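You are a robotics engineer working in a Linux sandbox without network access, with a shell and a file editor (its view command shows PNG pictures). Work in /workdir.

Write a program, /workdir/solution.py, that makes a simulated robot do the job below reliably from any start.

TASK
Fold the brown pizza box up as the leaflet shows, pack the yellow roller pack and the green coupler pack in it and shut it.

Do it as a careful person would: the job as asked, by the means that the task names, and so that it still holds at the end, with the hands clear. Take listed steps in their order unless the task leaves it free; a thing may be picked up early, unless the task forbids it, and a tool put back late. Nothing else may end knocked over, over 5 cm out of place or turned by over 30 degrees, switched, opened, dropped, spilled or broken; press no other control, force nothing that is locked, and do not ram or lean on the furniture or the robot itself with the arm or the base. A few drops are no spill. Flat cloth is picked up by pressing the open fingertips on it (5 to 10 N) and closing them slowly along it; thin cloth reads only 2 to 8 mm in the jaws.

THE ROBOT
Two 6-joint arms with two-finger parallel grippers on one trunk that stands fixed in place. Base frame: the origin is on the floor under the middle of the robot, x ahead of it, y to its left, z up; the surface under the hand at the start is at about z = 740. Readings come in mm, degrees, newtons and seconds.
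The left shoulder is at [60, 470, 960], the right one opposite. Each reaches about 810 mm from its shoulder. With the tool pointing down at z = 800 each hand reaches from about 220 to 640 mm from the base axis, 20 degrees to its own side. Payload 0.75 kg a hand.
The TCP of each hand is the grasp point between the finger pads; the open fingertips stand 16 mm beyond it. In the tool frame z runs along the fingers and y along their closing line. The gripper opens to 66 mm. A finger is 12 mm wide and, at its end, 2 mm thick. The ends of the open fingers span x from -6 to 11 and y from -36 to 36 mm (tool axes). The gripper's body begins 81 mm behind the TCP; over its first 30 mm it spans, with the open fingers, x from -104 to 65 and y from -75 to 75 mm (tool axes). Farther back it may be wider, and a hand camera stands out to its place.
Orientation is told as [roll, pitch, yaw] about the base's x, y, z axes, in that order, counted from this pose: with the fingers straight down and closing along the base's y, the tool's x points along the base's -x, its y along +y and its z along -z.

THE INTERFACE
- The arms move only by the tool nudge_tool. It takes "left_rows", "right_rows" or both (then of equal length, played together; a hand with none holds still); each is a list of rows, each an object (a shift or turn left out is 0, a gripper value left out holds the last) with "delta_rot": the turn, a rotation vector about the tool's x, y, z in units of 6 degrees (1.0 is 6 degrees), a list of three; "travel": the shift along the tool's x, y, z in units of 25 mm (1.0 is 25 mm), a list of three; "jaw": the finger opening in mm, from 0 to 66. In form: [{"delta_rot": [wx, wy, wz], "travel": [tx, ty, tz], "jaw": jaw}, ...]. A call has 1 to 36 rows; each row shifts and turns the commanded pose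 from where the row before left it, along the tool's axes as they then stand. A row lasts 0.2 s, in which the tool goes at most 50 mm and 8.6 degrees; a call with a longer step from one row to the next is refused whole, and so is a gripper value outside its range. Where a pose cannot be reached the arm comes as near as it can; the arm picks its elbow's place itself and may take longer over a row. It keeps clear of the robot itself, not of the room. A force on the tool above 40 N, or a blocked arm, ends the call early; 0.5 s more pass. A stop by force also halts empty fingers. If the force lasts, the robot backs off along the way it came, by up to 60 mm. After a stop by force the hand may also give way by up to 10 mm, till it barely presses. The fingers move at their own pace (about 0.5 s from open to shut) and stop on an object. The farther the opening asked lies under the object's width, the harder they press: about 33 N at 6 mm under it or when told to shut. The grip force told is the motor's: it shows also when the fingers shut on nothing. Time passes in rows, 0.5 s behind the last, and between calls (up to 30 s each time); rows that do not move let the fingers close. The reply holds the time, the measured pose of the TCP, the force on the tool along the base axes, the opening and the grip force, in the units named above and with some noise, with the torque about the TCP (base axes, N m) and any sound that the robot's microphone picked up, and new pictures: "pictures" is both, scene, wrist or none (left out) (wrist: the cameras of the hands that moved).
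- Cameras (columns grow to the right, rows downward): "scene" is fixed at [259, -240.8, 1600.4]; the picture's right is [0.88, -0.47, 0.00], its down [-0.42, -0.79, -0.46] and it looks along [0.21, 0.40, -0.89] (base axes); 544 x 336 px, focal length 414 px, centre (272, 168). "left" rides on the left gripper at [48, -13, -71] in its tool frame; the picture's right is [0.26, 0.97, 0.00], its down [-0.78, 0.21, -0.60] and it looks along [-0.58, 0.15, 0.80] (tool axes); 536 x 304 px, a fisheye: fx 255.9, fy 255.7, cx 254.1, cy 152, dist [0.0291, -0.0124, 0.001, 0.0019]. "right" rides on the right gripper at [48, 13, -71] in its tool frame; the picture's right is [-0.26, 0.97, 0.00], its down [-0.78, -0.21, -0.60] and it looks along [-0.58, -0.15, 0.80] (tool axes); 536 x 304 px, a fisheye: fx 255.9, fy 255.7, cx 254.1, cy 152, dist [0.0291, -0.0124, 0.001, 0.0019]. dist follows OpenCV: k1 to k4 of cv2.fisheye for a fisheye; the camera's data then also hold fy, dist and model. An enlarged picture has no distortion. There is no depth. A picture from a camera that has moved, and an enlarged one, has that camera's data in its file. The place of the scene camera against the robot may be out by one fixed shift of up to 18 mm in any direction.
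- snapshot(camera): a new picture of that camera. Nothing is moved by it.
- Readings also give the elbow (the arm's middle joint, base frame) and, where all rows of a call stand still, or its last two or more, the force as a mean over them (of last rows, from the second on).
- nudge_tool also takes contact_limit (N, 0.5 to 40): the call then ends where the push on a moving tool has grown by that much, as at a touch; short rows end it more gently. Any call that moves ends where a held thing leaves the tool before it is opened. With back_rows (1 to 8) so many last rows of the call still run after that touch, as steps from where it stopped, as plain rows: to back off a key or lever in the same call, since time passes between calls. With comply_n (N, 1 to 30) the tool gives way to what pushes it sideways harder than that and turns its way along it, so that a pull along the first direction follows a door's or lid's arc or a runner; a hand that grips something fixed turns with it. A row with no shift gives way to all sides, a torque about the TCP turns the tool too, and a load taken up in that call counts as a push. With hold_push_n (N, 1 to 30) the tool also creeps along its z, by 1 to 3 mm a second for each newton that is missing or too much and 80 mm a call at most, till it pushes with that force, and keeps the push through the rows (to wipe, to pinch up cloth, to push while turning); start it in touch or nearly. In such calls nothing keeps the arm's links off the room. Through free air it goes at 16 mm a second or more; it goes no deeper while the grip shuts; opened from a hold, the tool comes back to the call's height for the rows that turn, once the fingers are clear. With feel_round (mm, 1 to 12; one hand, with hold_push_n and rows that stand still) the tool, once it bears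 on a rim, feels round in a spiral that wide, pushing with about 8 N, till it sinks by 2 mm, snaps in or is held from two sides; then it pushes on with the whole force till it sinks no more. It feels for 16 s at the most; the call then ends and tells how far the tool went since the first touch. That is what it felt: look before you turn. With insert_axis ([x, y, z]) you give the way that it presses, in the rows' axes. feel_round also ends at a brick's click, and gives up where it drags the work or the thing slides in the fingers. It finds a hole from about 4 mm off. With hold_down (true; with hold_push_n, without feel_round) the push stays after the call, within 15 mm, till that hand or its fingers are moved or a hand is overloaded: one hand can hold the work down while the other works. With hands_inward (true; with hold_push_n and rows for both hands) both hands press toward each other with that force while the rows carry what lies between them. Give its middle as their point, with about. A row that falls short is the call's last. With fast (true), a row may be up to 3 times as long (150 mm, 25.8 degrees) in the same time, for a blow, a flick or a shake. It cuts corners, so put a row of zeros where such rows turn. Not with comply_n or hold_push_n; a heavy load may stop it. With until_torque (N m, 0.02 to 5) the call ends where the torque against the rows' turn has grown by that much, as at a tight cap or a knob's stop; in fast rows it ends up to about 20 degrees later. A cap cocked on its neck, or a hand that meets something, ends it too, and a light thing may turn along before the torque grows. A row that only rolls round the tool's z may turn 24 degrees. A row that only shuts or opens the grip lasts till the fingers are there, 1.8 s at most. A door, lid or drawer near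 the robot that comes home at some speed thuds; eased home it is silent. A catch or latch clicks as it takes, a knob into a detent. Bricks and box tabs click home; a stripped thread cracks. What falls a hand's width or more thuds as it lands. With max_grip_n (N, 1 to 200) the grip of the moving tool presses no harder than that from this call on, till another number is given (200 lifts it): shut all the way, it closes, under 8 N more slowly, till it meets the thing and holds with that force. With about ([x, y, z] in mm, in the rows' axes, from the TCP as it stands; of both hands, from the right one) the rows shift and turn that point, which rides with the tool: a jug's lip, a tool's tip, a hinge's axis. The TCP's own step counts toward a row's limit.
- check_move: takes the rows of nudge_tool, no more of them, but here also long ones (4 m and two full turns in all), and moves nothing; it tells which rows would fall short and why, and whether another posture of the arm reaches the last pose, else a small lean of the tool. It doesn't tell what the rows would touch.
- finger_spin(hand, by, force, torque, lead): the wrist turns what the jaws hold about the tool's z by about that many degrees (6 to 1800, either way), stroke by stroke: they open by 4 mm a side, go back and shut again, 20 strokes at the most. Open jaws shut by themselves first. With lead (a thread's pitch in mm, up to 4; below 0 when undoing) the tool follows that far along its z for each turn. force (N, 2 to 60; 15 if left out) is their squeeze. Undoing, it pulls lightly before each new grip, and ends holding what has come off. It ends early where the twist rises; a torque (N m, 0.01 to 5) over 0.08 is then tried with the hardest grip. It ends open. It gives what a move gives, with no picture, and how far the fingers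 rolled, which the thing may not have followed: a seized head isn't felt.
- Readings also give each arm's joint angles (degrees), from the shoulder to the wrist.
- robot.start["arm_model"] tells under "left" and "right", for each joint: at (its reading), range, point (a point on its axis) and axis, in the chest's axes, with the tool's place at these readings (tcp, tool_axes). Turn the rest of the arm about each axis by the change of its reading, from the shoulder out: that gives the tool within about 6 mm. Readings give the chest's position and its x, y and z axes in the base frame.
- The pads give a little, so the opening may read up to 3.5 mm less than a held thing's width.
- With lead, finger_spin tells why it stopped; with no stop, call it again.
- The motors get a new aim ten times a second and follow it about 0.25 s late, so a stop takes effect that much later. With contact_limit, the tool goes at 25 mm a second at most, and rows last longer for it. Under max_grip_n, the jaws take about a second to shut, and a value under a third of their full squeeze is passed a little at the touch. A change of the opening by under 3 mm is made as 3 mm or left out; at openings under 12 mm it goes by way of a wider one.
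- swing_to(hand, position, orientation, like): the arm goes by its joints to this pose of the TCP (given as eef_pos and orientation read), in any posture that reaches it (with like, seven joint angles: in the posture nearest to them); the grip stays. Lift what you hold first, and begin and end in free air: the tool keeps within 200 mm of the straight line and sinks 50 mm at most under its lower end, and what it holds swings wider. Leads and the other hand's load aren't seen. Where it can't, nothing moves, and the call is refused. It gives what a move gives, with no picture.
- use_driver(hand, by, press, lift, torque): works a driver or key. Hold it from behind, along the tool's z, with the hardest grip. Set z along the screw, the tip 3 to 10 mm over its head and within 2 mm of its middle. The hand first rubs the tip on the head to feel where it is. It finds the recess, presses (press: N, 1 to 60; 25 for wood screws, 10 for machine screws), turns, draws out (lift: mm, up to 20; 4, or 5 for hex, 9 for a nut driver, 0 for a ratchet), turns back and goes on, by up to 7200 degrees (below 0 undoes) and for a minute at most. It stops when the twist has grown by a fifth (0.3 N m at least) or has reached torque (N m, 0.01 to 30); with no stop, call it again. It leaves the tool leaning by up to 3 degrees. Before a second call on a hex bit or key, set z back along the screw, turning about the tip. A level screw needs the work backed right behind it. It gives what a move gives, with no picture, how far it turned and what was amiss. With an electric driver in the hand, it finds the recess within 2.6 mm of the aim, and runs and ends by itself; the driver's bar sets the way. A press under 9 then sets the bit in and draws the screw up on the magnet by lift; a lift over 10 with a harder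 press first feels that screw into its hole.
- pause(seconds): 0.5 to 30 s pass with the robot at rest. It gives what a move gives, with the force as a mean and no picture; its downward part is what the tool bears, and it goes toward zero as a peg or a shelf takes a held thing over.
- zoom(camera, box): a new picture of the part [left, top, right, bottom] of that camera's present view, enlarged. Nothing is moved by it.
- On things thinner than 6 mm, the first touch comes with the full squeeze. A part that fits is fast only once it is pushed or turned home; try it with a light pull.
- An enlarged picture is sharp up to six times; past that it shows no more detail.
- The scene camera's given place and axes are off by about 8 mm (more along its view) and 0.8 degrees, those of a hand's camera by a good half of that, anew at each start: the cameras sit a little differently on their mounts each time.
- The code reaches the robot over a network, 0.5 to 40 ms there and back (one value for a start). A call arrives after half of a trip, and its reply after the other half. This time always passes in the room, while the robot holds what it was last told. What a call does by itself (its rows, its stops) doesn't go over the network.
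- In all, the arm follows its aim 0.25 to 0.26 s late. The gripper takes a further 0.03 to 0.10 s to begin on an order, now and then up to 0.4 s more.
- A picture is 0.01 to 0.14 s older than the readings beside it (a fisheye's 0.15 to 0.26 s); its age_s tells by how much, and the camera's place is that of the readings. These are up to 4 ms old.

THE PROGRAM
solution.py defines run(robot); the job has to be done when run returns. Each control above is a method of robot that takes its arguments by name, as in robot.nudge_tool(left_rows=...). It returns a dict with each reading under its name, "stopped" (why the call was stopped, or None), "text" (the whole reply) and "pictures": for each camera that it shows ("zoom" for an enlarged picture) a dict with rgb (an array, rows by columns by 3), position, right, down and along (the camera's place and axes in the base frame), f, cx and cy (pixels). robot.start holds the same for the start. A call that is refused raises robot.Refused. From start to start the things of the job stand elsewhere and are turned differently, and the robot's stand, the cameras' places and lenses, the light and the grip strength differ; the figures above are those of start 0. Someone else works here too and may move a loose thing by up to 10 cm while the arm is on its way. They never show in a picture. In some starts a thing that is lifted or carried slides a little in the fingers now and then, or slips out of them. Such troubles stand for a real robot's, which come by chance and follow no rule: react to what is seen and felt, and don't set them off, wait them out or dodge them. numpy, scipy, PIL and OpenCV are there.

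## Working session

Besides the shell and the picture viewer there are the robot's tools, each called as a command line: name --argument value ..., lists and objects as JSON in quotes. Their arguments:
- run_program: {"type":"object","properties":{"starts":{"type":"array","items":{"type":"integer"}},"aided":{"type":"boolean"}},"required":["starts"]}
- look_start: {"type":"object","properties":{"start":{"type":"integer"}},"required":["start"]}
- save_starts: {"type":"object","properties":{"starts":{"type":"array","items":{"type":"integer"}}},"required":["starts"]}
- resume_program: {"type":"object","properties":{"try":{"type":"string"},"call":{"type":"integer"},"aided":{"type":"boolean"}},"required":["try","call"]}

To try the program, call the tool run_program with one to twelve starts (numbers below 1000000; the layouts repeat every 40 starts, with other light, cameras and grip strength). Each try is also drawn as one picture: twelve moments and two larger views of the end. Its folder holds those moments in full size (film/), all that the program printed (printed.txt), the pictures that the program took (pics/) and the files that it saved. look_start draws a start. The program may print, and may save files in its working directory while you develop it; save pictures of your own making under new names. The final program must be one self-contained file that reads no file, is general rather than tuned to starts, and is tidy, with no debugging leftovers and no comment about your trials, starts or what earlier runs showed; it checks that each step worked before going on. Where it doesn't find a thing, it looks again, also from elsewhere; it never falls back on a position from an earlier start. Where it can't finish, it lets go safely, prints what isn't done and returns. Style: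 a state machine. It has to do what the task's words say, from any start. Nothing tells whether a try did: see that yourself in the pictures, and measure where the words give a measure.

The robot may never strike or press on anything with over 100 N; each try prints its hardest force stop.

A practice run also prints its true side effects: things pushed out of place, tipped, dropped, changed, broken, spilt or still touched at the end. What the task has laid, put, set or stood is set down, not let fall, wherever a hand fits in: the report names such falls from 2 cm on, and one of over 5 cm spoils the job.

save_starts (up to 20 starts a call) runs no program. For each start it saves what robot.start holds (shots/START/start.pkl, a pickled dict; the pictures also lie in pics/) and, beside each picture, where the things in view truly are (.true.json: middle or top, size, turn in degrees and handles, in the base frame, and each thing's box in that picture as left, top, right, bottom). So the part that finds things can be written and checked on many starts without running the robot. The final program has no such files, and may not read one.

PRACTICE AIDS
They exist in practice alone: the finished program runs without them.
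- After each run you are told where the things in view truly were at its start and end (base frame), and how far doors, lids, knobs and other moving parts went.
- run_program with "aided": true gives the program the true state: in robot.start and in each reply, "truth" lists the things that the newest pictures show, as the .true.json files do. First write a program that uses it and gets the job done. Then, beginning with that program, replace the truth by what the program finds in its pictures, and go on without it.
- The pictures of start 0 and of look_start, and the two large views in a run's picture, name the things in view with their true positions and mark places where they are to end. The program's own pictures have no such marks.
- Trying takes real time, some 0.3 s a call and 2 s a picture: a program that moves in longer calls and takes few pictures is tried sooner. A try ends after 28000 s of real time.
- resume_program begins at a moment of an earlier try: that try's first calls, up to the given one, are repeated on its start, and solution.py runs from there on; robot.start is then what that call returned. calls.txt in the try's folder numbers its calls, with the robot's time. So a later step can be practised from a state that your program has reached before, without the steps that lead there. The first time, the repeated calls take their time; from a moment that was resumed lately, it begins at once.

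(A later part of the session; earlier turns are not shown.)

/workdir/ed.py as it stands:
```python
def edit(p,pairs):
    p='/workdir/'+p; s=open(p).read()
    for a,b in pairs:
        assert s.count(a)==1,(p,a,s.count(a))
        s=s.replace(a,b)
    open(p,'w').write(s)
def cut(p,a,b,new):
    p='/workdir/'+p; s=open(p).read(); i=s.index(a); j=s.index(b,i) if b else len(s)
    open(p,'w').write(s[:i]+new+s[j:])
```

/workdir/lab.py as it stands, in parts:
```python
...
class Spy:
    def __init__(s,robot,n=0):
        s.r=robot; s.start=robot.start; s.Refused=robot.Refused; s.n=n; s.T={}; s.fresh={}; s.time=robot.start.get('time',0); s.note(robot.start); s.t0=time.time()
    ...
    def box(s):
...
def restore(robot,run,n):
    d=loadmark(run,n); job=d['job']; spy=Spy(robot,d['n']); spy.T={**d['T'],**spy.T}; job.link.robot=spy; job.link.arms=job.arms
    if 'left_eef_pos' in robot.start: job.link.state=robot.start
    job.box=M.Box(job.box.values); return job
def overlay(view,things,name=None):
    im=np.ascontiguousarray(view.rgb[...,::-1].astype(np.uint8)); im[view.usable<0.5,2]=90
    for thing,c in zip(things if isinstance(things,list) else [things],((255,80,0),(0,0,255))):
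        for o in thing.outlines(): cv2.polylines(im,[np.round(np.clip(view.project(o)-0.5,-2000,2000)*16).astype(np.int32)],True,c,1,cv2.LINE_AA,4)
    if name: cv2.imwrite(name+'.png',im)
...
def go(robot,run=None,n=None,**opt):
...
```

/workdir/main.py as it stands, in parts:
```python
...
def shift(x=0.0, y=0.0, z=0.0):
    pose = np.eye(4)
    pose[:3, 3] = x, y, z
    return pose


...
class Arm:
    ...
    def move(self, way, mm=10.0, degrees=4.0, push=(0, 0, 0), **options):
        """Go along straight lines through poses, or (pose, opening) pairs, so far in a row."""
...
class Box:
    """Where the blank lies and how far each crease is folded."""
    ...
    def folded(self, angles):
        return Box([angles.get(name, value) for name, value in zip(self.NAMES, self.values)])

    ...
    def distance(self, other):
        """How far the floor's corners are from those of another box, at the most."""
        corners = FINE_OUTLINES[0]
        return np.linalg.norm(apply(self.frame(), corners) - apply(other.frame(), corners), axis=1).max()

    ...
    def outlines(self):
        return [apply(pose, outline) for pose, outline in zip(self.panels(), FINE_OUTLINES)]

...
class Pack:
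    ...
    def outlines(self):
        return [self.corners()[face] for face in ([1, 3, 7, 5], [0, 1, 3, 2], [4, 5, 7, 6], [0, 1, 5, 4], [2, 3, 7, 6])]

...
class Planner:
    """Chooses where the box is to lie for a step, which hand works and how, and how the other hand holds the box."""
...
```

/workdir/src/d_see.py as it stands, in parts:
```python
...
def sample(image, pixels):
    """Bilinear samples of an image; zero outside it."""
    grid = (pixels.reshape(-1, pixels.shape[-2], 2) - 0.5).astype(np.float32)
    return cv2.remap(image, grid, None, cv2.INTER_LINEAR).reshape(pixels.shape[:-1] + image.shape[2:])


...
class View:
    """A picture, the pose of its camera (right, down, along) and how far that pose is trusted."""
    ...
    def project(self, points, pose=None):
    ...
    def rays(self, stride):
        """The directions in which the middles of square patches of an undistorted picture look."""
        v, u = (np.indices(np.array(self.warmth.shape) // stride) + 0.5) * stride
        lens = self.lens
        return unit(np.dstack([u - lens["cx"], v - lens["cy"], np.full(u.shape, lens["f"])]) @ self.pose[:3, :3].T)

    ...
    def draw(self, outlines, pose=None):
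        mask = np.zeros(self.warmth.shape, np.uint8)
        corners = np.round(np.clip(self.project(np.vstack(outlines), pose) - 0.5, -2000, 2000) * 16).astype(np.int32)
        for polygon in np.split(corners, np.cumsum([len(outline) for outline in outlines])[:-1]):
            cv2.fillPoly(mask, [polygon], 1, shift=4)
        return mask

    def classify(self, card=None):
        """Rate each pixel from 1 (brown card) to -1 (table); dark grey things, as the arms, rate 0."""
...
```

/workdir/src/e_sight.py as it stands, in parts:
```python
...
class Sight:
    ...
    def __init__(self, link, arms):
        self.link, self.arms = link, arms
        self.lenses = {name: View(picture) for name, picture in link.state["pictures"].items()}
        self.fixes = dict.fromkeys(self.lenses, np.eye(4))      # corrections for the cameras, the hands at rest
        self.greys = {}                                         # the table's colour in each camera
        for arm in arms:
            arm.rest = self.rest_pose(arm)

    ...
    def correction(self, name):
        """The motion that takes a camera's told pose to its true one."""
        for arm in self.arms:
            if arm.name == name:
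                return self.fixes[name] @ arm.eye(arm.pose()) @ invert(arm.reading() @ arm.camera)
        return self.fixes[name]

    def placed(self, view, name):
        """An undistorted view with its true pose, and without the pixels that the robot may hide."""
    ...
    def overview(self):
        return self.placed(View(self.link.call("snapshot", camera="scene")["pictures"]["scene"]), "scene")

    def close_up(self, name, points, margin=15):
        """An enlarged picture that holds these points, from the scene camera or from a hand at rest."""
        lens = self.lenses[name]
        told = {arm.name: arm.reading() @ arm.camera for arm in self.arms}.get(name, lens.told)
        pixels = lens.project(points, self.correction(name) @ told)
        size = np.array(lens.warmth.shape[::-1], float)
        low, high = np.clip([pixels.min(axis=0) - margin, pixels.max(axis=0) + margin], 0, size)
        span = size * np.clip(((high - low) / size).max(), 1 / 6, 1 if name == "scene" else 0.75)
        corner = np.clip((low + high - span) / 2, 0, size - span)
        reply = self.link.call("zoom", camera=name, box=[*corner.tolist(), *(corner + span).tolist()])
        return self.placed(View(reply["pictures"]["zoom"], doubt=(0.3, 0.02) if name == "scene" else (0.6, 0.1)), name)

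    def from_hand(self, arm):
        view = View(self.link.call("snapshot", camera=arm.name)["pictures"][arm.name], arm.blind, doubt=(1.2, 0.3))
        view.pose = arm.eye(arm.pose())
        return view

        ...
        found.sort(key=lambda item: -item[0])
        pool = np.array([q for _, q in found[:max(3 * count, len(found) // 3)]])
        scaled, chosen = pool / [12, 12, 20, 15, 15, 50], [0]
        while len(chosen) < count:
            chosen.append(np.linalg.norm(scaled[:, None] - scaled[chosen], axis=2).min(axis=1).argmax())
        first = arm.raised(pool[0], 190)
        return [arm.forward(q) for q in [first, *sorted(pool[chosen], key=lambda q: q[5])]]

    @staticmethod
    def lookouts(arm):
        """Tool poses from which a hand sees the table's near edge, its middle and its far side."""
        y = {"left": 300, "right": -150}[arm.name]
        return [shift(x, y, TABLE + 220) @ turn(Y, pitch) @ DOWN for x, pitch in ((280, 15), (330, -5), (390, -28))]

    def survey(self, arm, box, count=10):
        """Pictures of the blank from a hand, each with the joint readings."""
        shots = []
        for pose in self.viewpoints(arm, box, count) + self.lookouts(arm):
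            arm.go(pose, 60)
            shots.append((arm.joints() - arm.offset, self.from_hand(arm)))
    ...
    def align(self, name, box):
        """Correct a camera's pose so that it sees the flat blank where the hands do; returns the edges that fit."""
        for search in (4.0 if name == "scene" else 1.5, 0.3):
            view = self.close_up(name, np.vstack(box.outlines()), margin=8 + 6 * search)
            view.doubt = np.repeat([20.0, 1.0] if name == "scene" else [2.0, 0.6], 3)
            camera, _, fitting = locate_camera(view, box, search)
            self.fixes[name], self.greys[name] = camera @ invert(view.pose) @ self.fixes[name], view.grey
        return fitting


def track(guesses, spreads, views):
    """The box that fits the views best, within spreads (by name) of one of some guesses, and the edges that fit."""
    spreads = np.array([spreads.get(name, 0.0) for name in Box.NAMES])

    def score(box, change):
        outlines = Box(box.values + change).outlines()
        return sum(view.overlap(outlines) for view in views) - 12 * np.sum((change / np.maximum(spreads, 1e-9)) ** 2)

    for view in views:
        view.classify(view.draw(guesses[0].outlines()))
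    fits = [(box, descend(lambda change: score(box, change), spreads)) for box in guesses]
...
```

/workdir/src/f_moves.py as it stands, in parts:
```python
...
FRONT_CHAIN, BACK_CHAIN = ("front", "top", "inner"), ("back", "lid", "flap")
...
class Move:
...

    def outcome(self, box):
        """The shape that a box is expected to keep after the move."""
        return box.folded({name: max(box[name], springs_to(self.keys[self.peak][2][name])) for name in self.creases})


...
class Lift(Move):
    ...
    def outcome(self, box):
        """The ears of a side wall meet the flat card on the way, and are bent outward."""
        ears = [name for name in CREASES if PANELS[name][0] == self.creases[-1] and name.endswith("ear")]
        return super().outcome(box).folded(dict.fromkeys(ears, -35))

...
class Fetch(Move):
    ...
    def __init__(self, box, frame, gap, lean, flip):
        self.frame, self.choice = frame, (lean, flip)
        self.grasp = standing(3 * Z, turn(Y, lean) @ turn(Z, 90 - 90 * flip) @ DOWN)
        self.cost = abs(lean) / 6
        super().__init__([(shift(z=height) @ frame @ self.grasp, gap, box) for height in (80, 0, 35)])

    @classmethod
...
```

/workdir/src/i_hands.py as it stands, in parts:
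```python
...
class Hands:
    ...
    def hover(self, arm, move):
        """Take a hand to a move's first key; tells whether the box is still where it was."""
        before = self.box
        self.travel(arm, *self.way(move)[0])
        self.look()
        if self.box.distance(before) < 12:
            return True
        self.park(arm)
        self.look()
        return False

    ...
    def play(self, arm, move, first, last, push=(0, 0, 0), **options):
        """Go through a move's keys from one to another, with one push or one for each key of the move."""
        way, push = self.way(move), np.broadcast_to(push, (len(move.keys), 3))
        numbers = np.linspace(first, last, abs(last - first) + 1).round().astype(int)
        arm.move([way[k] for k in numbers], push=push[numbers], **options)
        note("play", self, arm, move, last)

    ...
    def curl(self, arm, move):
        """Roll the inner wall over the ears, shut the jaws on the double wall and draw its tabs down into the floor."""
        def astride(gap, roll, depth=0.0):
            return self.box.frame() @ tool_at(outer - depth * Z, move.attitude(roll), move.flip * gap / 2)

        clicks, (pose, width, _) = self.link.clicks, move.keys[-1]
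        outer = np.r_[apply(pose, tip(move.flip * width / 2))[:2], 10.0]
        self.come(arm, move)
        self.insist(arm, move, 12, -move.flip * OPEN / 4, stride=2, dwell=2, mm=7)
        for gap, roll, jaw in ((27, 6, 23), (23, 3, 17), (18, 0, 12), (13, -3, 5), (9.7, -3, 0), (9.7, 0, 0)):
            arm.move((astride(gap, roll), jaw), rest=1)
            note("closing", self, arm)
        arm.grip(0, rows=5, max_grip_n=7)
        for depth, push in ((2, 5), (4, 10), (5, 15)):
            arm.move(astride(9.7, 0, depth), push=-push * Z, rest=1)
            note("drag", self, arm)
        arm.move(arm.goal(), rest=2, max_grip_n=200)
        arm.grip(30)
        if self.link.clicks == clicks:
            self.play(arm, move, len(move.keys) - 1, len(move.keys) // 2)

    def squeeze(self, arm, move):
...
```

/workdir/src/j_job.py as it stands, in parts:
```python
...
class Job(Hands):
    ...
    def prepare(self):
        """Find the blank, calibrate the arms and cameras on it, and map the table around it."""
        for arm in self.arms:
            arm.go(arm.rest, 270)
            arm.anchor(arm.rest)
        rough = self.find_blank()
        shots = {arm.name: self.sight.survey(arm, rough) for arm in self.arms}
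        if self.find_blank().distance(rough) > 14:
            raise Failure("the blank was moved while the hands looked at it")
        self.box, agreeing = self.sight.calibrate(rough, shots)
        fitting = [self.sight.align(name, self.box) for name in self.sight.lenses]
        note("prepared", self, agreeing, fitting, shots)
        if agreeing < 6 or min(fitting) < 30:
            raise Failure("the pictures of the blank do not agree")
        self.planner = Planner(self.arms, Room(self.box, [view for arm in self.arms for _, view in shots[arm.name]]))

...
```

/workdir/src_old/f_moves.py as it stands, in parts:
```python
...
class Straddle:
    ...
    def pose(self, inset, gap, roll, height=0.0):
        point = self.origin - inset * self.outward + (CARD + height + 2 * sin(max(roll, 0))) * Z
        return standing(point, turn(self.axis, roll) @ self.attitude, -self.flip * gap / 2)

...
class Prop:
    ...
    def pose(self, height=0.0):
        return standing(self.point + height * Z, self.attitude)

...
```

```bash
cd /workdir; cat runs/071_start6/log.txt | cut -c1-250 | tail -90; ls runs/071_start6; cat t19.py; cat t23.py
```

```text
     500 rock l e [1 2 0] g 65.9 F 21
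     502 up l e [ 3 -1  1] g 65.9 F 12
  533 look [403.9  41.8   0.3] err [ 0.9 -4.2 -0.7] fit 360 back=41±0.7 lid=18±0.9 flap=6±1.5 | back=43? lid=16? flap=2
== 533 bend_wing FWg NWg t 872 379
plan 2.0 [403.9  41.8   0.3] left Carry NWg tip[-117  181  135] z[ 6  0 -8] y[ 6 -7  4] crowd 0.0 hold  tip[  0 -78  62] z[ 0  8 -6] y[10  0  0]
  536 look [403.1  42.1   0.1] err [ 0.5 -3.9 -1.1] fit 121 
     541 pressed r e [ 3 -2  0] g 65.9 F 20 -2.5
  543 look [404.   41.7   0.3] err [ 1.4 -4.3 -0.9] fit 129 
     547 gripped l e [-1 -1 -1] g 2.4 F 6
     549 dwelt l e [-1 -2  0] g 2.1 F 10
  565 look [404.   45.6   1. ] err [-0.  -4.4  0. ] fit 189 back=44±0.7 lid=25±0.8 NWg=68±0.4 | back=43? lid=14? NWg=70?
== 565 bend_wing FWg t 928 455
plan 20.6 [366.  54.  36.] left Carry FWg tip[117 162 146] z[-6  2 -8] y[ 6  8 -3] crowd 0.0 hold  tip[  0 -78  60] z[ 0  5 -9] y[10  0  0]
shift left Carry NW tip[-93 -30  30] z[  0   0 -10] y[10  0  0] [404.   45.6   1. ] -> [366.  54.  36.]
  568 look [404.2  45.6   1. ] err [ 0.6 -4.   0. ] fit 137 
     571 gripped l e [-1  0 -1] g 2.1 F 8
     572 shifted l e [0 0 0] g 1.9 F 5
  580 look [364.6  56.2  36.8] err [-0.4 -2.8 -1.2] fit 213 
plan 5.1 [364.6  56.2  36.8] left Carry FWg tip[117 162 146] z[-6  2 -8] y[ 6  8 -3] crowd 0.0 hold  tip[  0 -78  61] z[ 0  6 -8] y[10  0  0]
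  583 look [360.8  63.3  36.7] err [-4.   4.3 -1. ] fit 64 
     588 pressed r e [ 0 -2  0] g 65.3 F 12 1.8
  590 look [359.6  64.1  37.4] err [-5.   5.7 -0.6] fit 65 
     594 gripped l e [ 0 -2  1] g 0.0 F 4
  608 look [363.7  50.5  39.2] err [ 0.7 -3.5 -0.8] fit 323 back=40±0.6 lid=15±0.7 FWg=2±0.7 | back=40? lid=15? FWg=1
TROUBLE the jaws missed the far wing
  611 look [363.6  50.9  39.1] err [ 0.6 -3.1 -0.9] fit 321 
== 611 bend_wing FWg t 1000 541
plan 4.8 [363.6  50.9  39.1] left Carry FWg tip[117 189 130] z[-6  0 -8] y[ 6  7 -5] crowd 0.0 hold  tip[ 0 25  6] z[  2   3 -10] y[ 9 -5  0]
  614 look [363.7  52.4  39.2] err [ 0.5 -1.6 -1. ] fit 140 
     617 pressed r e [-4 -2  0] g 65.6 F 18 2.0
  619 look [362.1  48.2  39.7] err [ 0.3 -1.2 -0.7] fit 133 
     623 gripped l e [4 0 0] g 6.9 F 8
     625 dwelt l e [-4 -2  1] g 2.2 F 10
  640 look [361.5  45.1  39.7] err [ 0.5 -2.9 -1.3] fit 305 back=38±0.5 lid=15±0.7 FWg=67±0.8 | back=38? lid=15? FWg=70
== 640 press_wing FWg NWg t 1057 614
plan 16.1 [366.  18.   0.] left Squeeze NWg tip[-84 171 130] z[  0   0 -10] y[-10   0   0] crowd 0.0 hold  tip[  0 -25   4] z[  0   0 -10] y[-10   0   0]
shift left Carry FW tip[93  0 30] z[  0  -3 -10] y[10  0  0] [361.5  45.1  39.7] -> [366.  18.   0.]
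  643 look [361.2  45.5  39.8] err [ 0.2 -2.7 -0.9] fit 233 
     646 gripped l e [ 0 -1 -1] g 2.1 F 7
     647 shifted l e [1 0 0] g 1.9 F 17
  655 look [367.8  16.7   0.2] err [ 0.5 -4.5 -0.8] fit 339 
plan 0.0 [367.8  16.7   0.2] left Squeeze NWg tip[-84 171 130] z[  0   0 -10] y[-10   0   0] crowd 0.0 hold  tip[  0 -25   4] z[  0   0 -10] y[-10   0   0]
  658 look [367.7  17.5   0. ] err [ 0.3 -3.7 -1.1] fit 123 
     663 pressed r e [-1 -1  0] g 65.8 F 12 1.6
  665 look [366.1  15.1   0.1] err [ 0.7 -3.5 -0.9] fit 163 
     672 dwelt l e [0 0 0] g 19.8 F 9
  689 look [366.7  13.7  -0.4] err [ 0.9 -4.1 -1.4] fit 416 back=2±0.6 lid=0±0.7 NWg=97±0.6 | back=0? lid=3? NWg=93?
== 689 press_wing FWg t 1151 734
plan 2.0 [366.7  13.7  -0.4] left Squeeze FWg tip[ 84 239  23] z[  0   3 -10] y[10  0  0] crowd 0.0 hold  tip[  0 -78  59] z[ 0  3 -9] y[10  0  0]
  692 look [365.9  14.7  -0.5] err [-0.3 -2.9 -1. ] fit 199 
     697 pressed r e [ 1 -1  0] g 65.9 F 11 -0.0
  699 look [365.8  11.4  -0.6] err [-0.4 -6.2 -1.1] fit 143 
     705 dwelt l e [ 3 -1  1] g 18.6 F 13
  721 look [366.   12.9  -0.2] err [ 1.2 -4.4 -1.2] fit 388 back=1±0.7 lid=1±0.9 FWg=89±0.3 | back=0? lid=4? FWg=92?
== 721 raise_lid t 1208 802
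plan 3.2 [366.   12.9  -0.2] left Lift back,lid,flap tip[  0 309   7] z[  0  -1 -10] y[ 0 10 -1] crowd 0.0 hold  tip[  0 -78  62] z[ 0  8 -6] y[10  0  0]
  724 look [365.5  14.   -0.3] err [ 0.3 -3.2 -1. ] fit 195 
     729 pressed r e [ 5 -1  0] g 65.4 F 16 -0.3
  731 look [366.2  14.2  -0.2] err [ 1.  -3.  -0.9] fit 199 
  764 look [365.7  13.4  -0.3] err [ 0.9 -4.4 -1.3] fit 357 back=44±0.8 lid=15±1.2 flap=6±1.9 | back=44? lid=16? flap=1
== 764 bend_flap t 1291 918
plan 2.0 [365.7  13.4  -0.3] left Carry flap tip[ 30 212 193] z[ 3 -4 -8] y[ 0  9 -4] crowd 0.0 hold  tip[  0 -78  62] z[ 0  8 -6] y[-10   0   0]
  767 look [365.2  14.6  -0.4] err [-0.  -3.2 -1.1] fit 123 
     772 pressed r e [ 3 -2 -1] g 65.3 F 19 -1.4
  774 look [366.1  14.6  -0.2] err [ 0.9 -3.4 -0.8] fit 135 
     778 gripped l e [-1 -1 -2] g 2.1 F 5
     780 dwelt l e [-2 -1  0] g 1.9 F 9
  795 look [365.5  13.8  -0.3] err [-0.  -5.  -0.3] fit 223 back=38±1.4 lid=29±2.0 flap=50±1.6 | back=34? lid=16? flap=65
OVERRIDE ['flap']
== 795 stow YRP t 1344 989
  798 search [ 554. -210.  -80.  746.] 0.8 [556.0, -203.0, 757.0] 99.0 749.0 0
plan 8.1 [365.5  13.8  -0.3] right Fetch  tip[-33   8   6] z[  0   0 -10] y[-10   0   0] crowd 4.0 hold None
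  800 inspect [ 555.6 -207.6  -80.   740. ] 0.0 [556.0, -203.0, 757.0] 99.0 749.0 0
TROUBLE the yellow roller pack is not under the hand
  807 look [365.4  14.3  -0.2] err [-0.1 -4.5 -0.2] fit 200 
== 807 stow YRP t 1357 1002
  810 search [ 552. -210.  -80.  746.] 0.8 [556.0, -203.0, 757.0] 99.0 749.0 0
plan 8.3 [365.4  14.3  -0.2] right Fetch  tip[-33   8   6] z[  0   0 -10] y[-10   0   0] crowd 4.0 hold None
  812 inspect [ 555.1 -209.5  -81.2  744. ] 0.1 [556.0, -203.0, 757.0] 99.0 749.0 0
TROUBLE the yellow roller pack is not under the hand
  819 look [365.6  14.9  -0.2] err [ 0.1 -3.9 -0.2] fit 186 
== 819 stow YRP t 1368 1014
  822 search [ 552. -210.  -80.  746.] 0.8 [556.0, -203.0, 757.0] 99.0 749.0 0
plan 8.6 [365.6  14.9  -0.2] right Fetch  tip[-33   8   6] z[  0   0 -10] y[-10   0   0] crowd 4.0 hold None
  824 inspect [ 555.1 -209.   -81.2  744. ] 0.1 [556.0, -203.0, 757.0] 99.0 749.0 0
TROUBLE the yellow roller pack is not under the hand
  831 look [365.7  14.5  -0.2] err [ 0.2 -4.3 -0.2] fit 195 
== 831 stow YRP t 1380 1027
stopped
END 831 front=90 top=89 inner=90 back=34? lid=16? flap=65 FW=90? FWg=92? FFE=90? FBE=86? NW=89? NWg=93? NFE=90 NBE=85? t 1380 1027
calls.txt
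film
film.png
inspect_0800.pkl
inspect_0812.pkl
inspect_0824.pkl
log.txt
look_0371.pkl
look_0378.pkl
look_0411.pkl
look_0415.pkl
look_0422.pkl
look_0466.pkl
look_0469.pkl
look_0483.pkl
look_0486.pkl
look_0493.pkl
look_0533.pkl
look_0536.pkl
look_0543.pkl
look_0565.pkl
look_0568.pkl
look_0580.pkl
look_0583.pkl
look_0590.pkl
look_0608.pkl
look_0611.pkl
look_0614.pkl
look_0619.pkl
look_0640.pkl
look_0643.pkl
look_0655.pkl
look_0658.pkl
look_0665.pkl
look_0689.pkl
look_0692.pkl
look_0699.pkl
look_0721.pkl
look_0724.pkl
look_0731.pkl
look_0764.pkl
look_0767.pkl
look_0774.pkl
look_0795.pkl
look_0807.pkl
look_0819.pkl
look_0831.pkl
mark_368.pkl
mark_411.pkl
mark_466.pkl
mark_533.pkl
mark_565.pkl
mark_611.pkl
mark_640.pkl
mark_689.pkl
mark_721.pkl
mark_764.pkl
mark_795.pkl
mark_807.pkl
mark_819.pkl
mark_831.pkl
pics
printed.txt
search_0798.pkl
search_0810.pkl
search_0822.pkl
solution.py
"""show / refit saved looks"""
from lab import *
def load(run,n):
    d=pickle.load(open(glob.glob(f'runs/{run}*/look_{n:04d}.pkl')[0],'rb')); d['views']=[fat(v) for v in d['views']]; return d
def show(d,boxes,name='view/m.png',scale=1.0):
    ims=[overlay(v,boxes) for v in d['views']]; ims=[cv2.resize(im,(544,320)) for im in ims]
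    im=np.hstack(ims+[np.zeros_like(ims[0])]*(3-len(ims)))
    if name: cv2.imwrite(name,cv2.resize(im,None,fx=scale,fy=scale))
    return im
if __name__=='__main__':
    rows=[]
    for n in sys.argv[2:]:
        d=load(sys.argv[1],int(n)); rows.append(show(d,[Box(d['est'])],None))
    cv2.imwrite('view/m.png',np.vstack(rows))
from lab import *
rows=[]
for f in sys.argv[1:]:
    d=pickle.load(open(f,'rb')); vs=[fat(v) for v in d['views']]
    for v,g in zip(vs,['scene','left','right'] if len(vs)>1 else ['right']):
        v.pick_out(d['name'],d['greys'][g]); im=overlay(v,Pack(d['name'],d['est'])); ev=np.dstack([(v.evidence*127+128).astype(np.uint8)]*3)
        rows.append(cv2.resize(np.hstack([im,ev]),(1072,304)))
        p=Pack(d['name'],d['est']); u=v.project(p.corners().mean(0)+[0,0,8]).astype(int); print(g,d['greys'][g],v.rgb[u[1]-3:u[1]+4:3,u[0]-3:u[0]+4:3].reshape(-1,3)[::2].tolist() if 3<u[0]<530 and 3<u[1]<300 else '')
cv2.imwrite('view/m.png',np.vstack(rows))
```

```bash
cd /workdir; python3 t19.py 071 565 583 795; python3 - <<'E'
import cv2
a=cv2.imread('/workdir/view/m.png'); print(a.shape)
E
```

```text
(960, 1632, 3)
```

View /workdir/view/m.png

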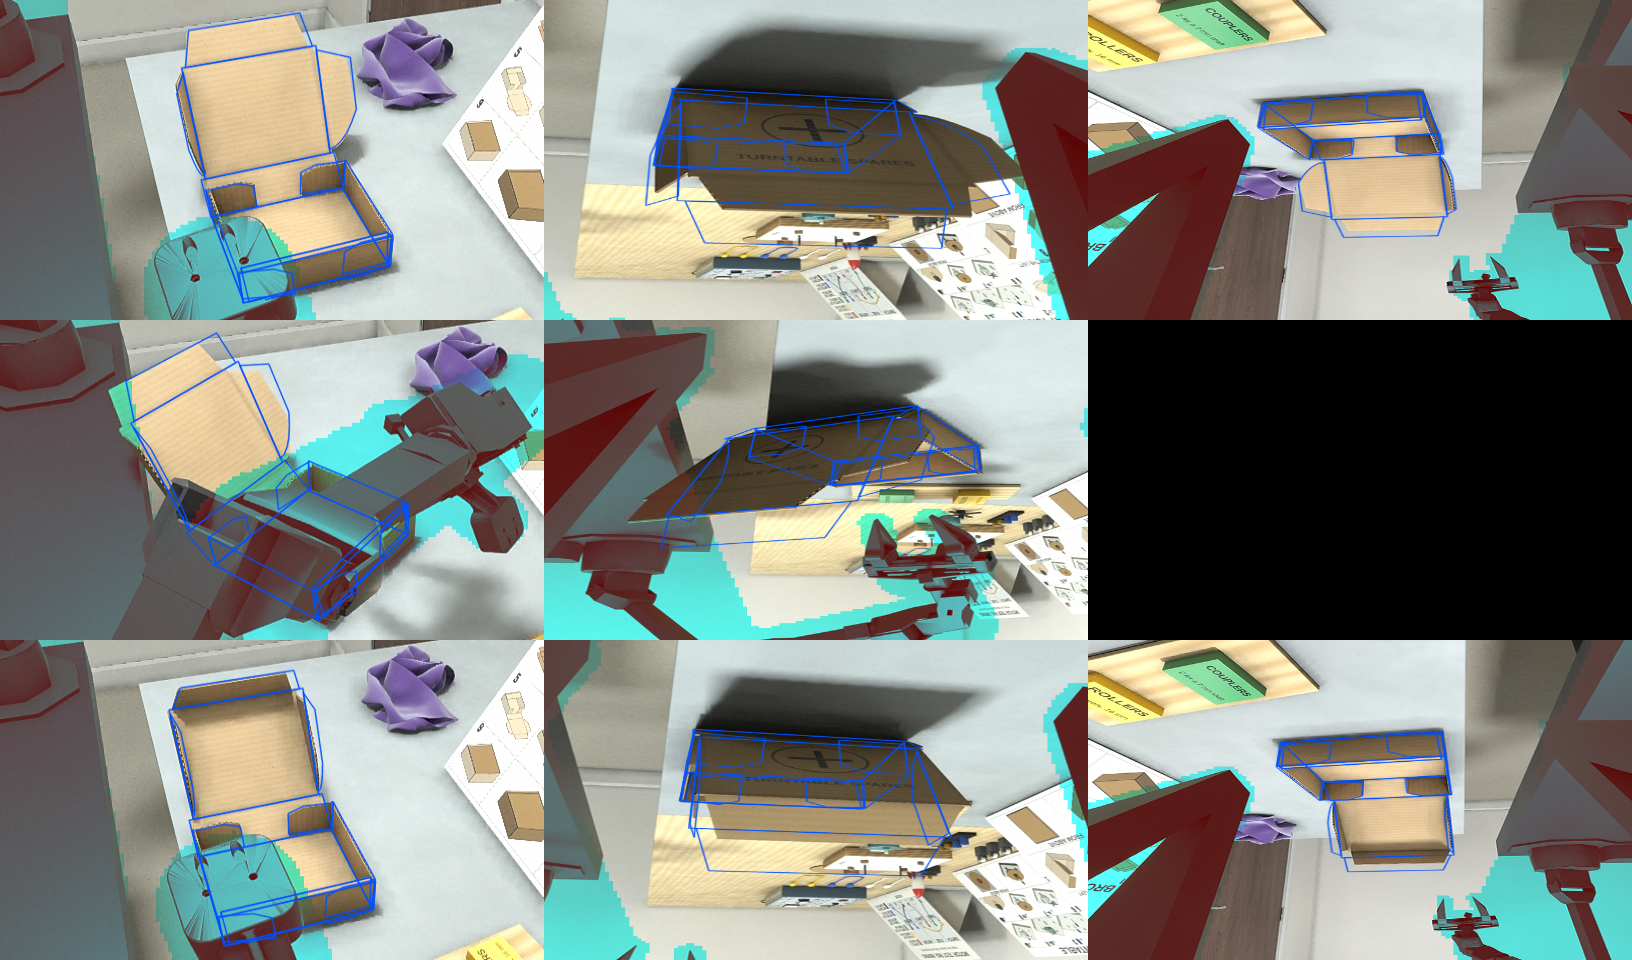

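```bash
cd /workdir; python3 - <<'E'
from ed import *
edit('src/e_sight.py',[
("""        self.greys = {}                                         # the table's colour in each camera
""","""        self.greys = {}                                         # the table's colour in each camera
        self.backdrops = {}                                     # for each camera, a view and what could pass for card
"""),
("""        return self.placed(View(reply["pictures"]["zoom"], doubt=(0.3, 0.02) if name == "scene" else (0.6, 0.1)), name)
""","""        view = self.placed(View(reply["pictures"]["zoom"], doubt=(0.3, 0.02) if name == "scene" else (0.6, 0.1)), name)
        if name in self.backdrops:
            whole, brown = self.backdrops[name]
            view.usable *= sample(brown, whole.project(view.pose[:3, 3] + 700 * view.rays(1))) < 0.5
        return view
"""),
("""        return fitting

""","""        return fitting

    def note_backdrop(self, name, box):
        \"\"\"Mark the other brown things that a camera sees, so that they are not taken for the box later on.\"\"\"
        view = self.overview() if name == "scene" else self.from_hand(self.arms[name == "right"])
        view.pose = self.correction(name) @ view.told
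        card = view.draw(box.outlines())
        view.classify(card)
        brown = np.float32((view.evidence > 0) & (cv2.dilate(card, np.ones((9, 9))) == 0))
        brown = cv2.morphologyEx(brown, cv2.MORPH_OPEN, np.ones((3, 3)))
        self.backdrops[name] = view, cv2.dilate(brown, np.ones((7, 7)))

"""),
])
edit('src/j_job.py',[
("""        self.planner = Planner(""","""        for name in self.sight.lenses:
            self.sight.note_backdrop(name, self.box)
        self.planner = Planner("""),
])
edit('src/f_moves.py',[
("""    def outcome(self, box):
        return box.folded({"front": 90, "top": 83, "inner": 98,
                           **{name: 90 for name in CREASES if name.endswith(("front ear", "wall"))}})
""","""    @staticmethod
    def locked(box):
        return box.folded({name: 90 for name in CREASES if name in FRONT_CHAIN or name.endswith(("front ear", "wall"))})
"""),
])
edit('src/i_hands.py',[
("""        if self.link.clicks == clicks:
            self.play(arm, move, len(move.keys) - 1, len(move.keys) // 2)
""","""        if self.link.clicks > clicks:
            self.box, move.creases = move.locked(self.box), ()
        else:
            self.play(arm, move, len(move.keys) - 1, len(move.keys) // 2)
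"""),
("""        if self.box.distance(before) < 12:
            return True
""","""        if self.box.distance(before) < 12:
            self.box = before
            return True
"""),
])
E
python3 t23.py runs/071_start6/inspect_0800.pkl runs/071_start6/search_0798.pkl
```

```text
right [195. 204. 204.] [[254.0, 254.0, 167.0], [255.0, 255.0, 194.0], [255.0, 255.0, 184.0], [255.0, 255.0, 174.0], [255.0, 255.0, 197.0]]
scene [199. 210. 208.] [[255.0, 234.0, 85.0], [254.0, 233.0, 86.0], [254.0, 232.0, 84.0], [207.0, 182.0, 65.0], [254.0, 233.0, 85.0]]
left [192. 205. 204.] [[176.0, 152.0, 111.0], [172.0, 148.0, 106.0], [170.0, 147.0, 105.0], [175.0, 151.0, 108.0], [172.0, 149.0, 107.0]]
right [195. 204. 204.] [[255.0, 255.0, 141.0], [253.0, 243.0, 124.0], [255.0, 255.0, 147.0], [255.0, 255.0, 134.0], [255.0, 254.0, 143.0]]
```

View /workdir/view/m.png

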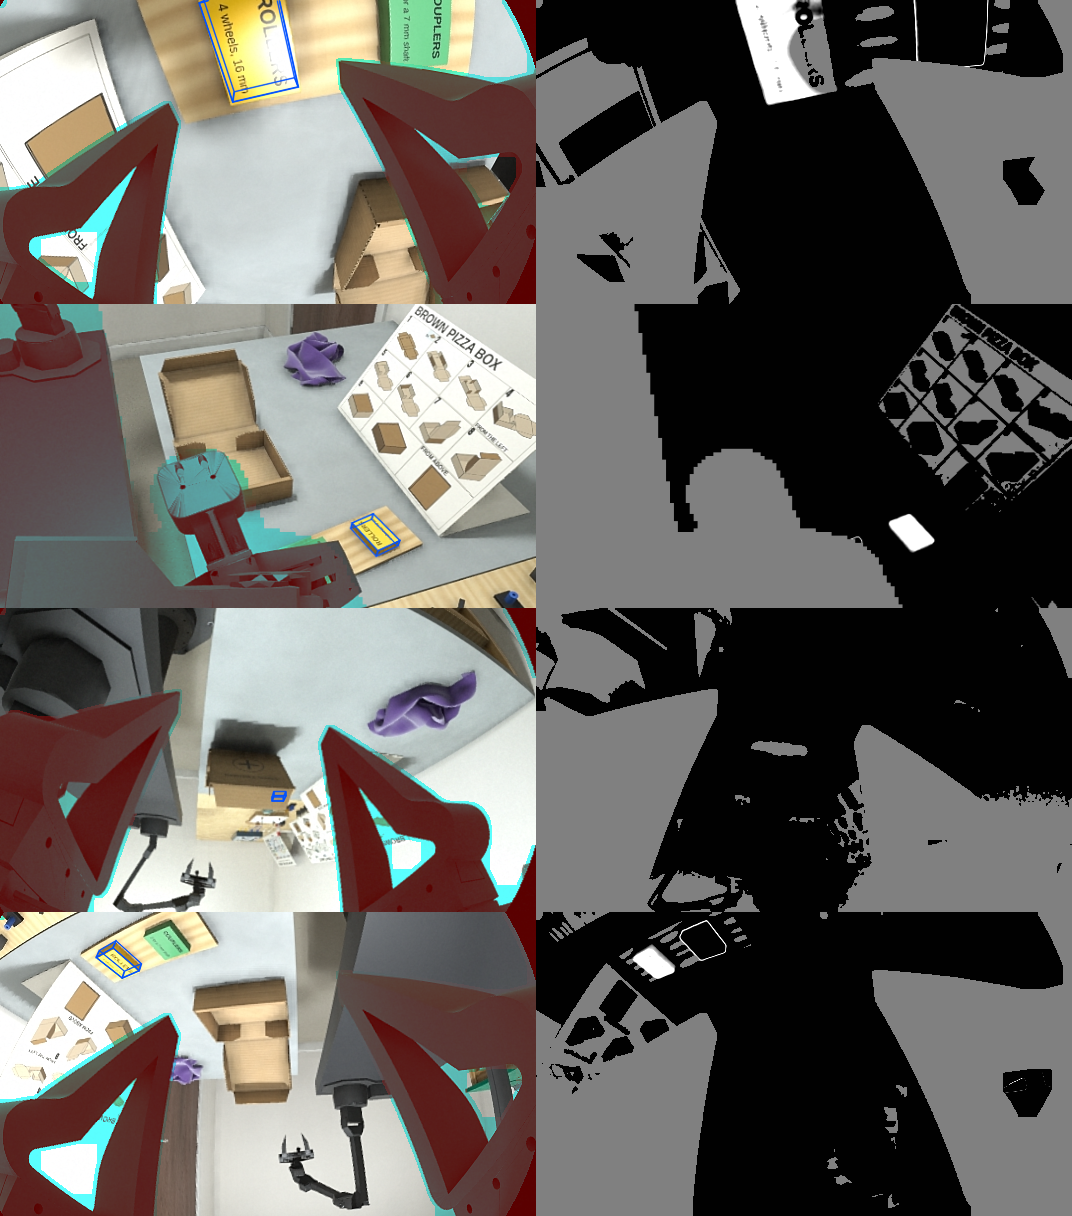

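```bash
cd /workdir; python3 - <<'E'
from ed import *
edit('src/f_moves.py',[
("""        super().__init__([(shift(z=height) @ frame @ self.grasp, gap, box) for height in (80, 0, 35)])
""","""        super().__init__([(shift(z=height) @ frame @ self.grasp @ shift(aside), gap, box)
                          for height, aside in ((80, 30), (0, 0), (35, 0))])
"""),
])
edit('lab.py',[
("""    job.box=M.Box(job.box.values); return job""","""    job.box=M.Box(job.box.values)
    if not hasattr(job.sight,'backdrops'):
        job.sight.backdrops={}
        for name in job.sight.lenses: job.sight.note_backdrop(name,spy.box())
    return job"""),
])
E
cat > solution.py <<'E'
import sys; sys.path.insert(0,'/workdir')
from lab import *
def run(robot): go(robot,'071_start6',795,verbose=True,peek=('gripped','set'),stop=lambda job,name: max(job.tries.values())>2)
E
python3 -c "import lab"
```

```text
(no output)
```

resume_program --try "071_start6" --call 795 --aided true

```text
start 6: the program ran to its end; ended at 1538 s after 156 calls; force stops 1, the hardest at 41 N; side effects: none; picture: runs/072_start6/film.png
truly, at the start (base frame, mm): brown pizza box middle [380.0, 126.0, 741.0], turned -5.0 degrees; yellow roller pack middle [556.0, -203.0, 757.0], turned 99.0 degrees; brown pizza box inside top [381.0, 128.0, 743.0], turned -5.0 degrees; green coupler pack middle [447.0, -221.0, 757.0], turned 99.0 degrees; brown pizza box back wall middle [390.0, 234.0, 741.0], turned to -0.0 degrees (shut 90.0, open 0.0); brown pizza box left back ear middle [272.0, 244.0, 741.0], turned to 0.0 degrees (shut 90.0, open 0.0); brown pizza box left side middle [263.0, 136.0, 741.0], turned to -0.0 degrees (shut 90.0, open 0.0); brown pizza box right back ear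 middle [507.0, 224.0, 741.0], turned to 0.0 degrees (shut 90.0, open 0.0); brown pizza box right side middle [498.0, 117.0, 741.0], turned to 0.0 degrees (shut 90.0, open 0.0); brown pizza box lid middle [398.0, 337.0, 741.0], turned to 0.0 degrees (shut 90.0, open 0.0); brown pizza box front wall middle [371.0, 19.0, 741.0], turned to -0.0 degrees (shut 90.0, open 0.0); brown pizza box left lid wing middle [291.0, 349.0, 741.0], turned to 0.0 degrees (shut 90.0, open 0.0); brown pizza box left front ear middle [254.0, 29.0, 741.0], turned to -0.0 degrees (shut 90.0, open 0.0); brown pizza box right lid wing middle [506.0, 331.0, 741.0], turned to 0.0 degrees (shut 90.0, open 0.0); brown pizza box wall top middle [369.0, -11.0, 741.0], turned to -0.0 degrees (shut 90.0, open 0.0); brown pizza box right front ear middle [489.0, 9.0, 741.0], turned to -0.0 degrees (shut 90.0, open 0.0)
truly, at the end (base frame, mm): small plywood board middle [501.0, -212.0, 744.0], turned 99.0 degrees; cross coupler middle [595.0, -385.0, 753.0], turned -45.0 degrees; brown pizza box wall top middle [374.0, -61.0, 795.0], turned to 89.0 degrees (shut 90.0, open 0.0); teal gear motor middle [595.0, -486.0, 758.0], turned -90.0 degrees; brown pizza box front wall middle [374.0, -65.0, 768.0], turned to 89.5 degrees (shut 90.0, open 0.0); brown pizza box lid flap middle [374.0, -53.0, 766.0], turned to 85.1 degrees (shut 90.0, open 0.0)
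truly, parts that move: brown pizza box back wall turns from 90 (shut) to 0 (open) degrees: -0 at the start, -2.1 to 90.5 on the way, 87.8 at the end; brown pizza box left back ear turns from 90 (shut) to 0 (open) degrees: 0 at the start, 0 to 90 on the way, 89.5 at the end; brown pizza box left side turns from 90 (shut) to 0 (open) degrees: -0 at the start, -0 to 90.1 on the way, 89.7 at the end; brown pizza box right back ear turns from 90 (shut) to 0 (open) degrees: 0 at the start, 0 to 90 on the way, 89.5 at the end; brown pizza box right side turns from 90 (shut) to 0 (open) degrees: 0 at the start, 0 to 91.2 on the way, 89.9 at the end; brown pizza box lid turns from 90 (shut) to 0 (open) degrees: 0 at the start, 0 to 94.7 on the way, 94.7 at the end; brown pizza box front wall turns from 90 (shut) to 0 (open) degrees: -0 at the start, -0 to 90.5 on the way, 89.5 at the end; brown pizza box left lid wing turns from 90 (shut) to 0 (open) degrees: 0 at the start, 0 to 159.5 on the way, 92.6 at the end
While shutting the lid: the left hand was stopped: stopped in row 8 (left hand): the force on the tool passed its limit at 41 N (the readings are from after the stop); the commanded pose is now the measured one
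```

```bash
cd /workdir; cut -c1-220 runs/072_start6/log.txt
```

```text
== 798 stow YRP t 1346 2
  801 search [ 556. -208.  -80.  746.] 1.4 [556.0, -203.0, 757.0] 99.0 749.0 0
plan 5.8 [365.5  13.8  -0.3] right Fetch  tip[-33   8   6] z[  0   0 -10] y[-10   0   0] crowd 4.0 hold None
  803 inspect [ 554.4 -206.7  -81.2  744. ] 0.5 [556.0, -203.0, 757.0] 99.0 749.0 0
     804 play r e [0 1 1] g 65.4 F 13 []
  807 inspect [ 551.2 -211.7  -82.4  749. ] 0.7 [556.0, -203.0, 757.0] 99.0 749.0 0
     808 play r e [-1 -3 -3] g 65.4 F 19 []
     811 play r e [-1  1  2] g 65.4 F 3 []
     813 gripped r e [-1  1  0] g 44.8 F 7 | front=90 top=89 inner=90? back=34 lid=16? flap=65? FW=90 FWg=92? FFE=90? FBE=86 NW=89 NWg=93? NFE=90? NBE=85
  815 look [365.7  33.8  -0.4] err [ 0.3 15.2 -0.7] fit 97 
OVERRIDE []
     821 set r e [ 1 -1  2] g 44.8 F 4 | front=90 top=89 inner=90 back=34 lid=16 flap=65 FW=90 FWg=92 FFE=90? FBE=86 NW=89 NWg=93 NFE=90 NBE=85
     823 play r e [0 0 1] g 53.8 F 16 []
  825 inspect [331.7  28.4 -89.9 740. ] 0.6 [332.0, 30.0, 751.0] 91.0 743.0 0
  832 look [365.6  14.8  -0.2] err [ 0.1 -4.  -0.2] fit 190 
== 832 stow GCP t 1387 60
  835 search [ 444. -218.  -70.  746.] 0.9 [447.0, -221.0, 757.0] 99.0 749.0 0
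plan 15.5 [365.6  14.8  -0.2] right Fetch  tip[31  8  7] z[  0   2 -10] y[-10   0   0] crowd 8.1 hold None
  837 inspect [ 444.1 -225.5  -80.9  749. ] 0.7 [447.0, -221.0, 757.0] 99.0 749.0 0
     838 play r e [0 1 1] g 65.8 F 4 []
  840 inspect [ 443.8 -226.2  -81.2  749. ] 0.8 [447.0, -221.0, 757.0] 99.0 749.0 0
     841 play r e [ 1 -1  1] g 65.8 F 12 []
     843 play r e [-1  0  0] g 65.1 F 9 []
     845 gripped r e [2 1 0] g 48.6 F 7 | front=90 top=89 inner=90? back=34 lid=16? flap=65? FW=90 FWg=92 FFE=90? FBE=86 NW=89 NWg=93? NFE=90? NBE=85
  847 look [365.3  33.4  -0.3] err [-0.1 14.8 -0.6] fit 71 
OVERRIDE []
     852 set r e [-2 -1  1] g 48.6 F 16 | front=90 top=89 inner=90 back=34 lid=16 flap=65 FW=90 FWg=92 FFE=90? FBE=86 NW=89 NWg=93 NFE=90 NBE=85
     854 play r e [-1  1  1] g 58.7 F 17 []
  856 inspect [393.2  25.6 -88.8 740. ] 1.0 [393.0, 30.0, 751.0] 91.0 743.0 0
  863 look [365.7  16.1  -0.3] err [ 0.2 -2.7 -0.3] fit 189 
== 863 shut_lid t 1424 114
plan 25.3 [365.7  16.1  -0.3] left Shut back,lid,flap tip[  0 223 118] z[ 0 -5 -8] y[ 0  8 -5] crowd 0.0 hold  tip[  0 -78  62] z[ 0  7 -7] y[-10   0   0]
  866 look [364.9  16.   -0.4] err [-0.5 -2.6 -0.7] fit 51 
     871 pressed r e [ 1 -1  0] g 65.8 F 17 -1.2
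  873 look [365.6  34.6  -0.4] err [ 0.2 16.  -0.7] fit 64 
OVERRIDE []
     875 play l e [3 3 2] g 65.9 F 7 [38, 29, 65]
     878 insist l e [-6 -6  0] g 65.9 F 8 [51, 29, 65] 0.0
     879 insist l e [ 0  5 -3] g 65.9 F 15 [70, 29, 65] -2.7
  ! 880 nudge_tool stopped in row 8 (left hand): the force on the tool passed its limit at 41 N (the readings are from after the stop); the commanded pose is now the measured one
  893 look [373.6   9.6  -0.6] err [ 0.1 -4.7 -0.6] fit 346 back=33±0.5 lid=15±0.7 flap=67±0.5 | back=34? lid=14? flap=70
TROUBLE the left hand was stopped: stopped in row 8 (left hand): the force on the tool passed its limit at 41 N (the readings are from after the stop); the commanded pose is now the measured one
  896 look [373.7   9.4  -0.6] err [ 0.2 -4.9 -0.6] fit 362 
== 896 shut_lid t 1465 193
plan 23.8 [373.7   9.4  -0.6] left Shut back,lid,flap tip[  0 268 102] z[ 0 -5 -8] y[ 0  8 -5] crowd 0.0 hold  tip[  0 -78  62] z[ 0  7 -7] y[-10   0   0]
  899 look [373.2  10.5  -0.6] err [-0.2 -3.9 -0.9] fit 137 
     904 pressed r e [0 3 0] g 65.4 F 16 -0.1
  906 look [373.7  10.5  -0.5] err [ 0.3 -3.9 -0.8] fit 127 
     908 play l e [0 1 0] g 65.9 F 3 [33, 15, 67]
     909 insist l e [-1 -1  1] g 65.9 F 5 [46, 17, 67] 0.0
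     910 insist l e [-1 -1  1] g 65.9 F 8 [64, 19, 67] -0.5
     911 insist l e [ 0  0 -1] g 65.9 F 9 [81, 21, 67] -1.0
     912 insist l e [ 0 -1  1] g 65.9 F 8 [90, 31, 67] -1.3
     913 insist l e [ 1 -2  1] g 65.9 F 9 [90, 48, 67] -1.6
     914 insist l e [ 1 -2  1] g 65.9 F 8 [90, 48, 67] -1.7
     917 play r e [0 2 1] g 65.8 F 10 [90, 67, 64]
     919 insist l e [ 1 -3  1] g 65.9 F 6 [90, 52, 67] 0.0
     920 insist l e [ 0 -1  0] g 65.9 F 8 [90, 59, 67] -0.7
     921 insist l e [-1 -2  0] g 65.9 F 8 [90, 67, 67] -0.8
     922 insist l e [-1 -2  0] g 65.9 F 8 [90, 67, 67] -1.2
     923 play r e [ 1 -2 -2] g 65.8 F 11 [90, 67, 110]
     924 play r e [1 2 2] g 65.8 F 4 [90, 71, 108]
     925 insist l e [ 1 -2  2] g 65.9 F 10 [90, 71, 67] 0.0
     926 play r e [1 2 1] g 65.8 F 4 [90, 75, 105]
     927 insist l e [ 1  0 -2] g 65.9 F 10 [90, 75, 67] 0.0
     928 insist l e [2 0 0] g 65.9 F 7 [90, 79, 67] 0.0
     929 insist l e [ 2  1 -1] g 65.9 F 8 [90, 79, 67] 0.2
     932 insist l e [ 2  0 -1] g 65.9 F 7 [90, 82, 67] 0.0
     933 insist l e [ 0  0 -1] g 65.9 F 6 [90, 89, 67] -0.4
     934 insist l e [ 0  0 -2] g 65.9 F 6 [90, 89, 67] -1.0
     935 insist l e [ 0  1 -2] g 65.9 F 5 [90, 89, 67] -1.7
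     936 insist l e [ 0  0 -2] g 65.9 F 3 [90, 89, 67] -2.8
  951 look [372.7  10.3  -0.5] err [-0.8 -6.5 -0.5] fit 238 back=85±0.6 lid=70±0.6 flap=87±2.9 | back=88? lid=95? flap=85
== 951 shut_lid t 1537 327
stopped
END 951 front=90 top=89 inner=90 back=88? lid=95? flap=85 FW=90? FWg=92? FFE=90? FBE=90? NW=90? NWg=93? NFE=90 NBE=90? t 1537 327
```

View /workdir/runs/072_start6/film.png

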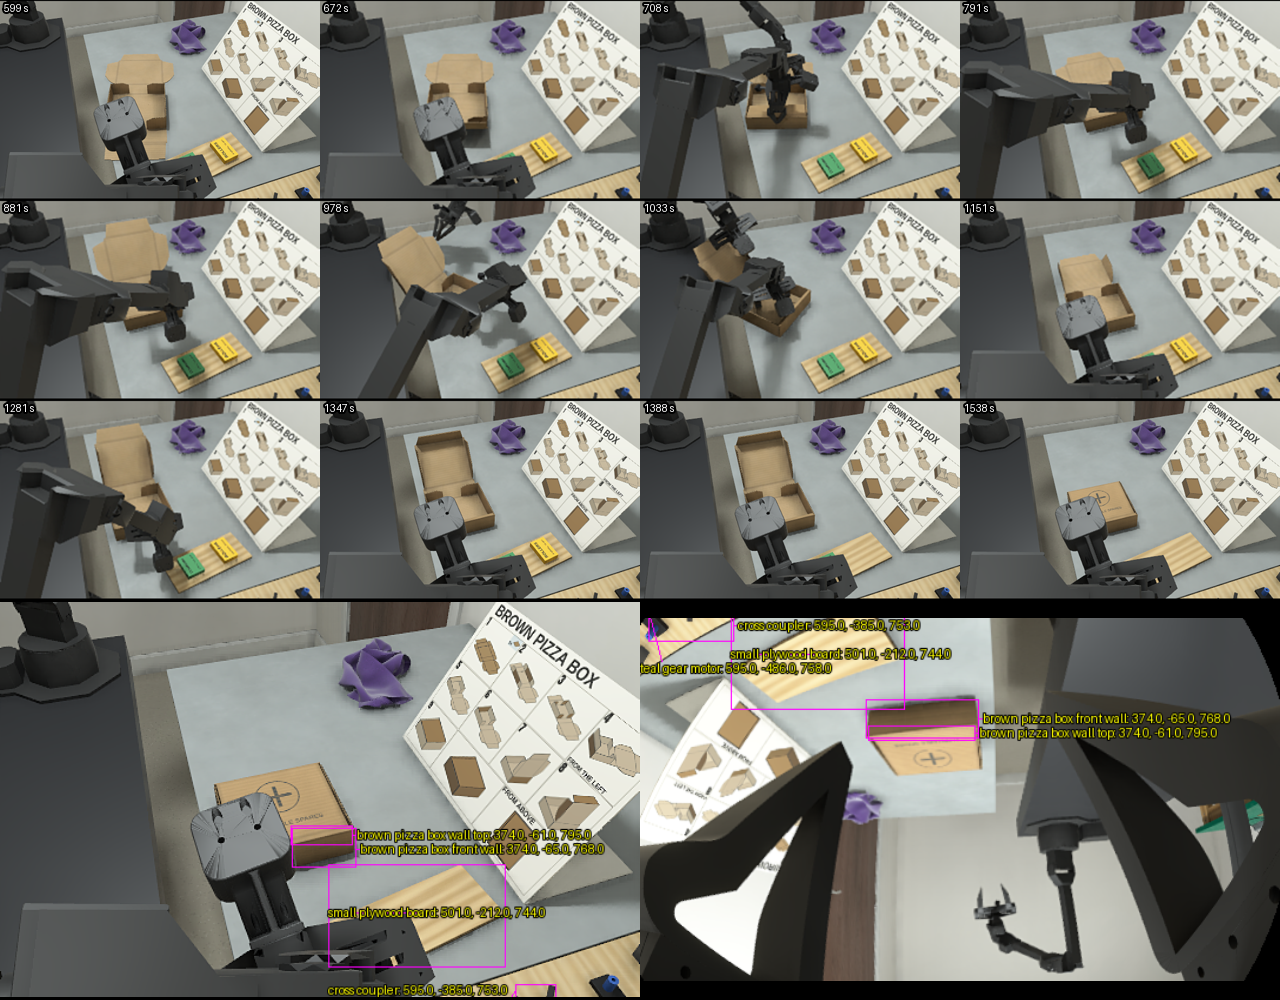

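```bash
cd /workdir; python3 t19.py 072 893 906 951
```

```text
(no output)
```

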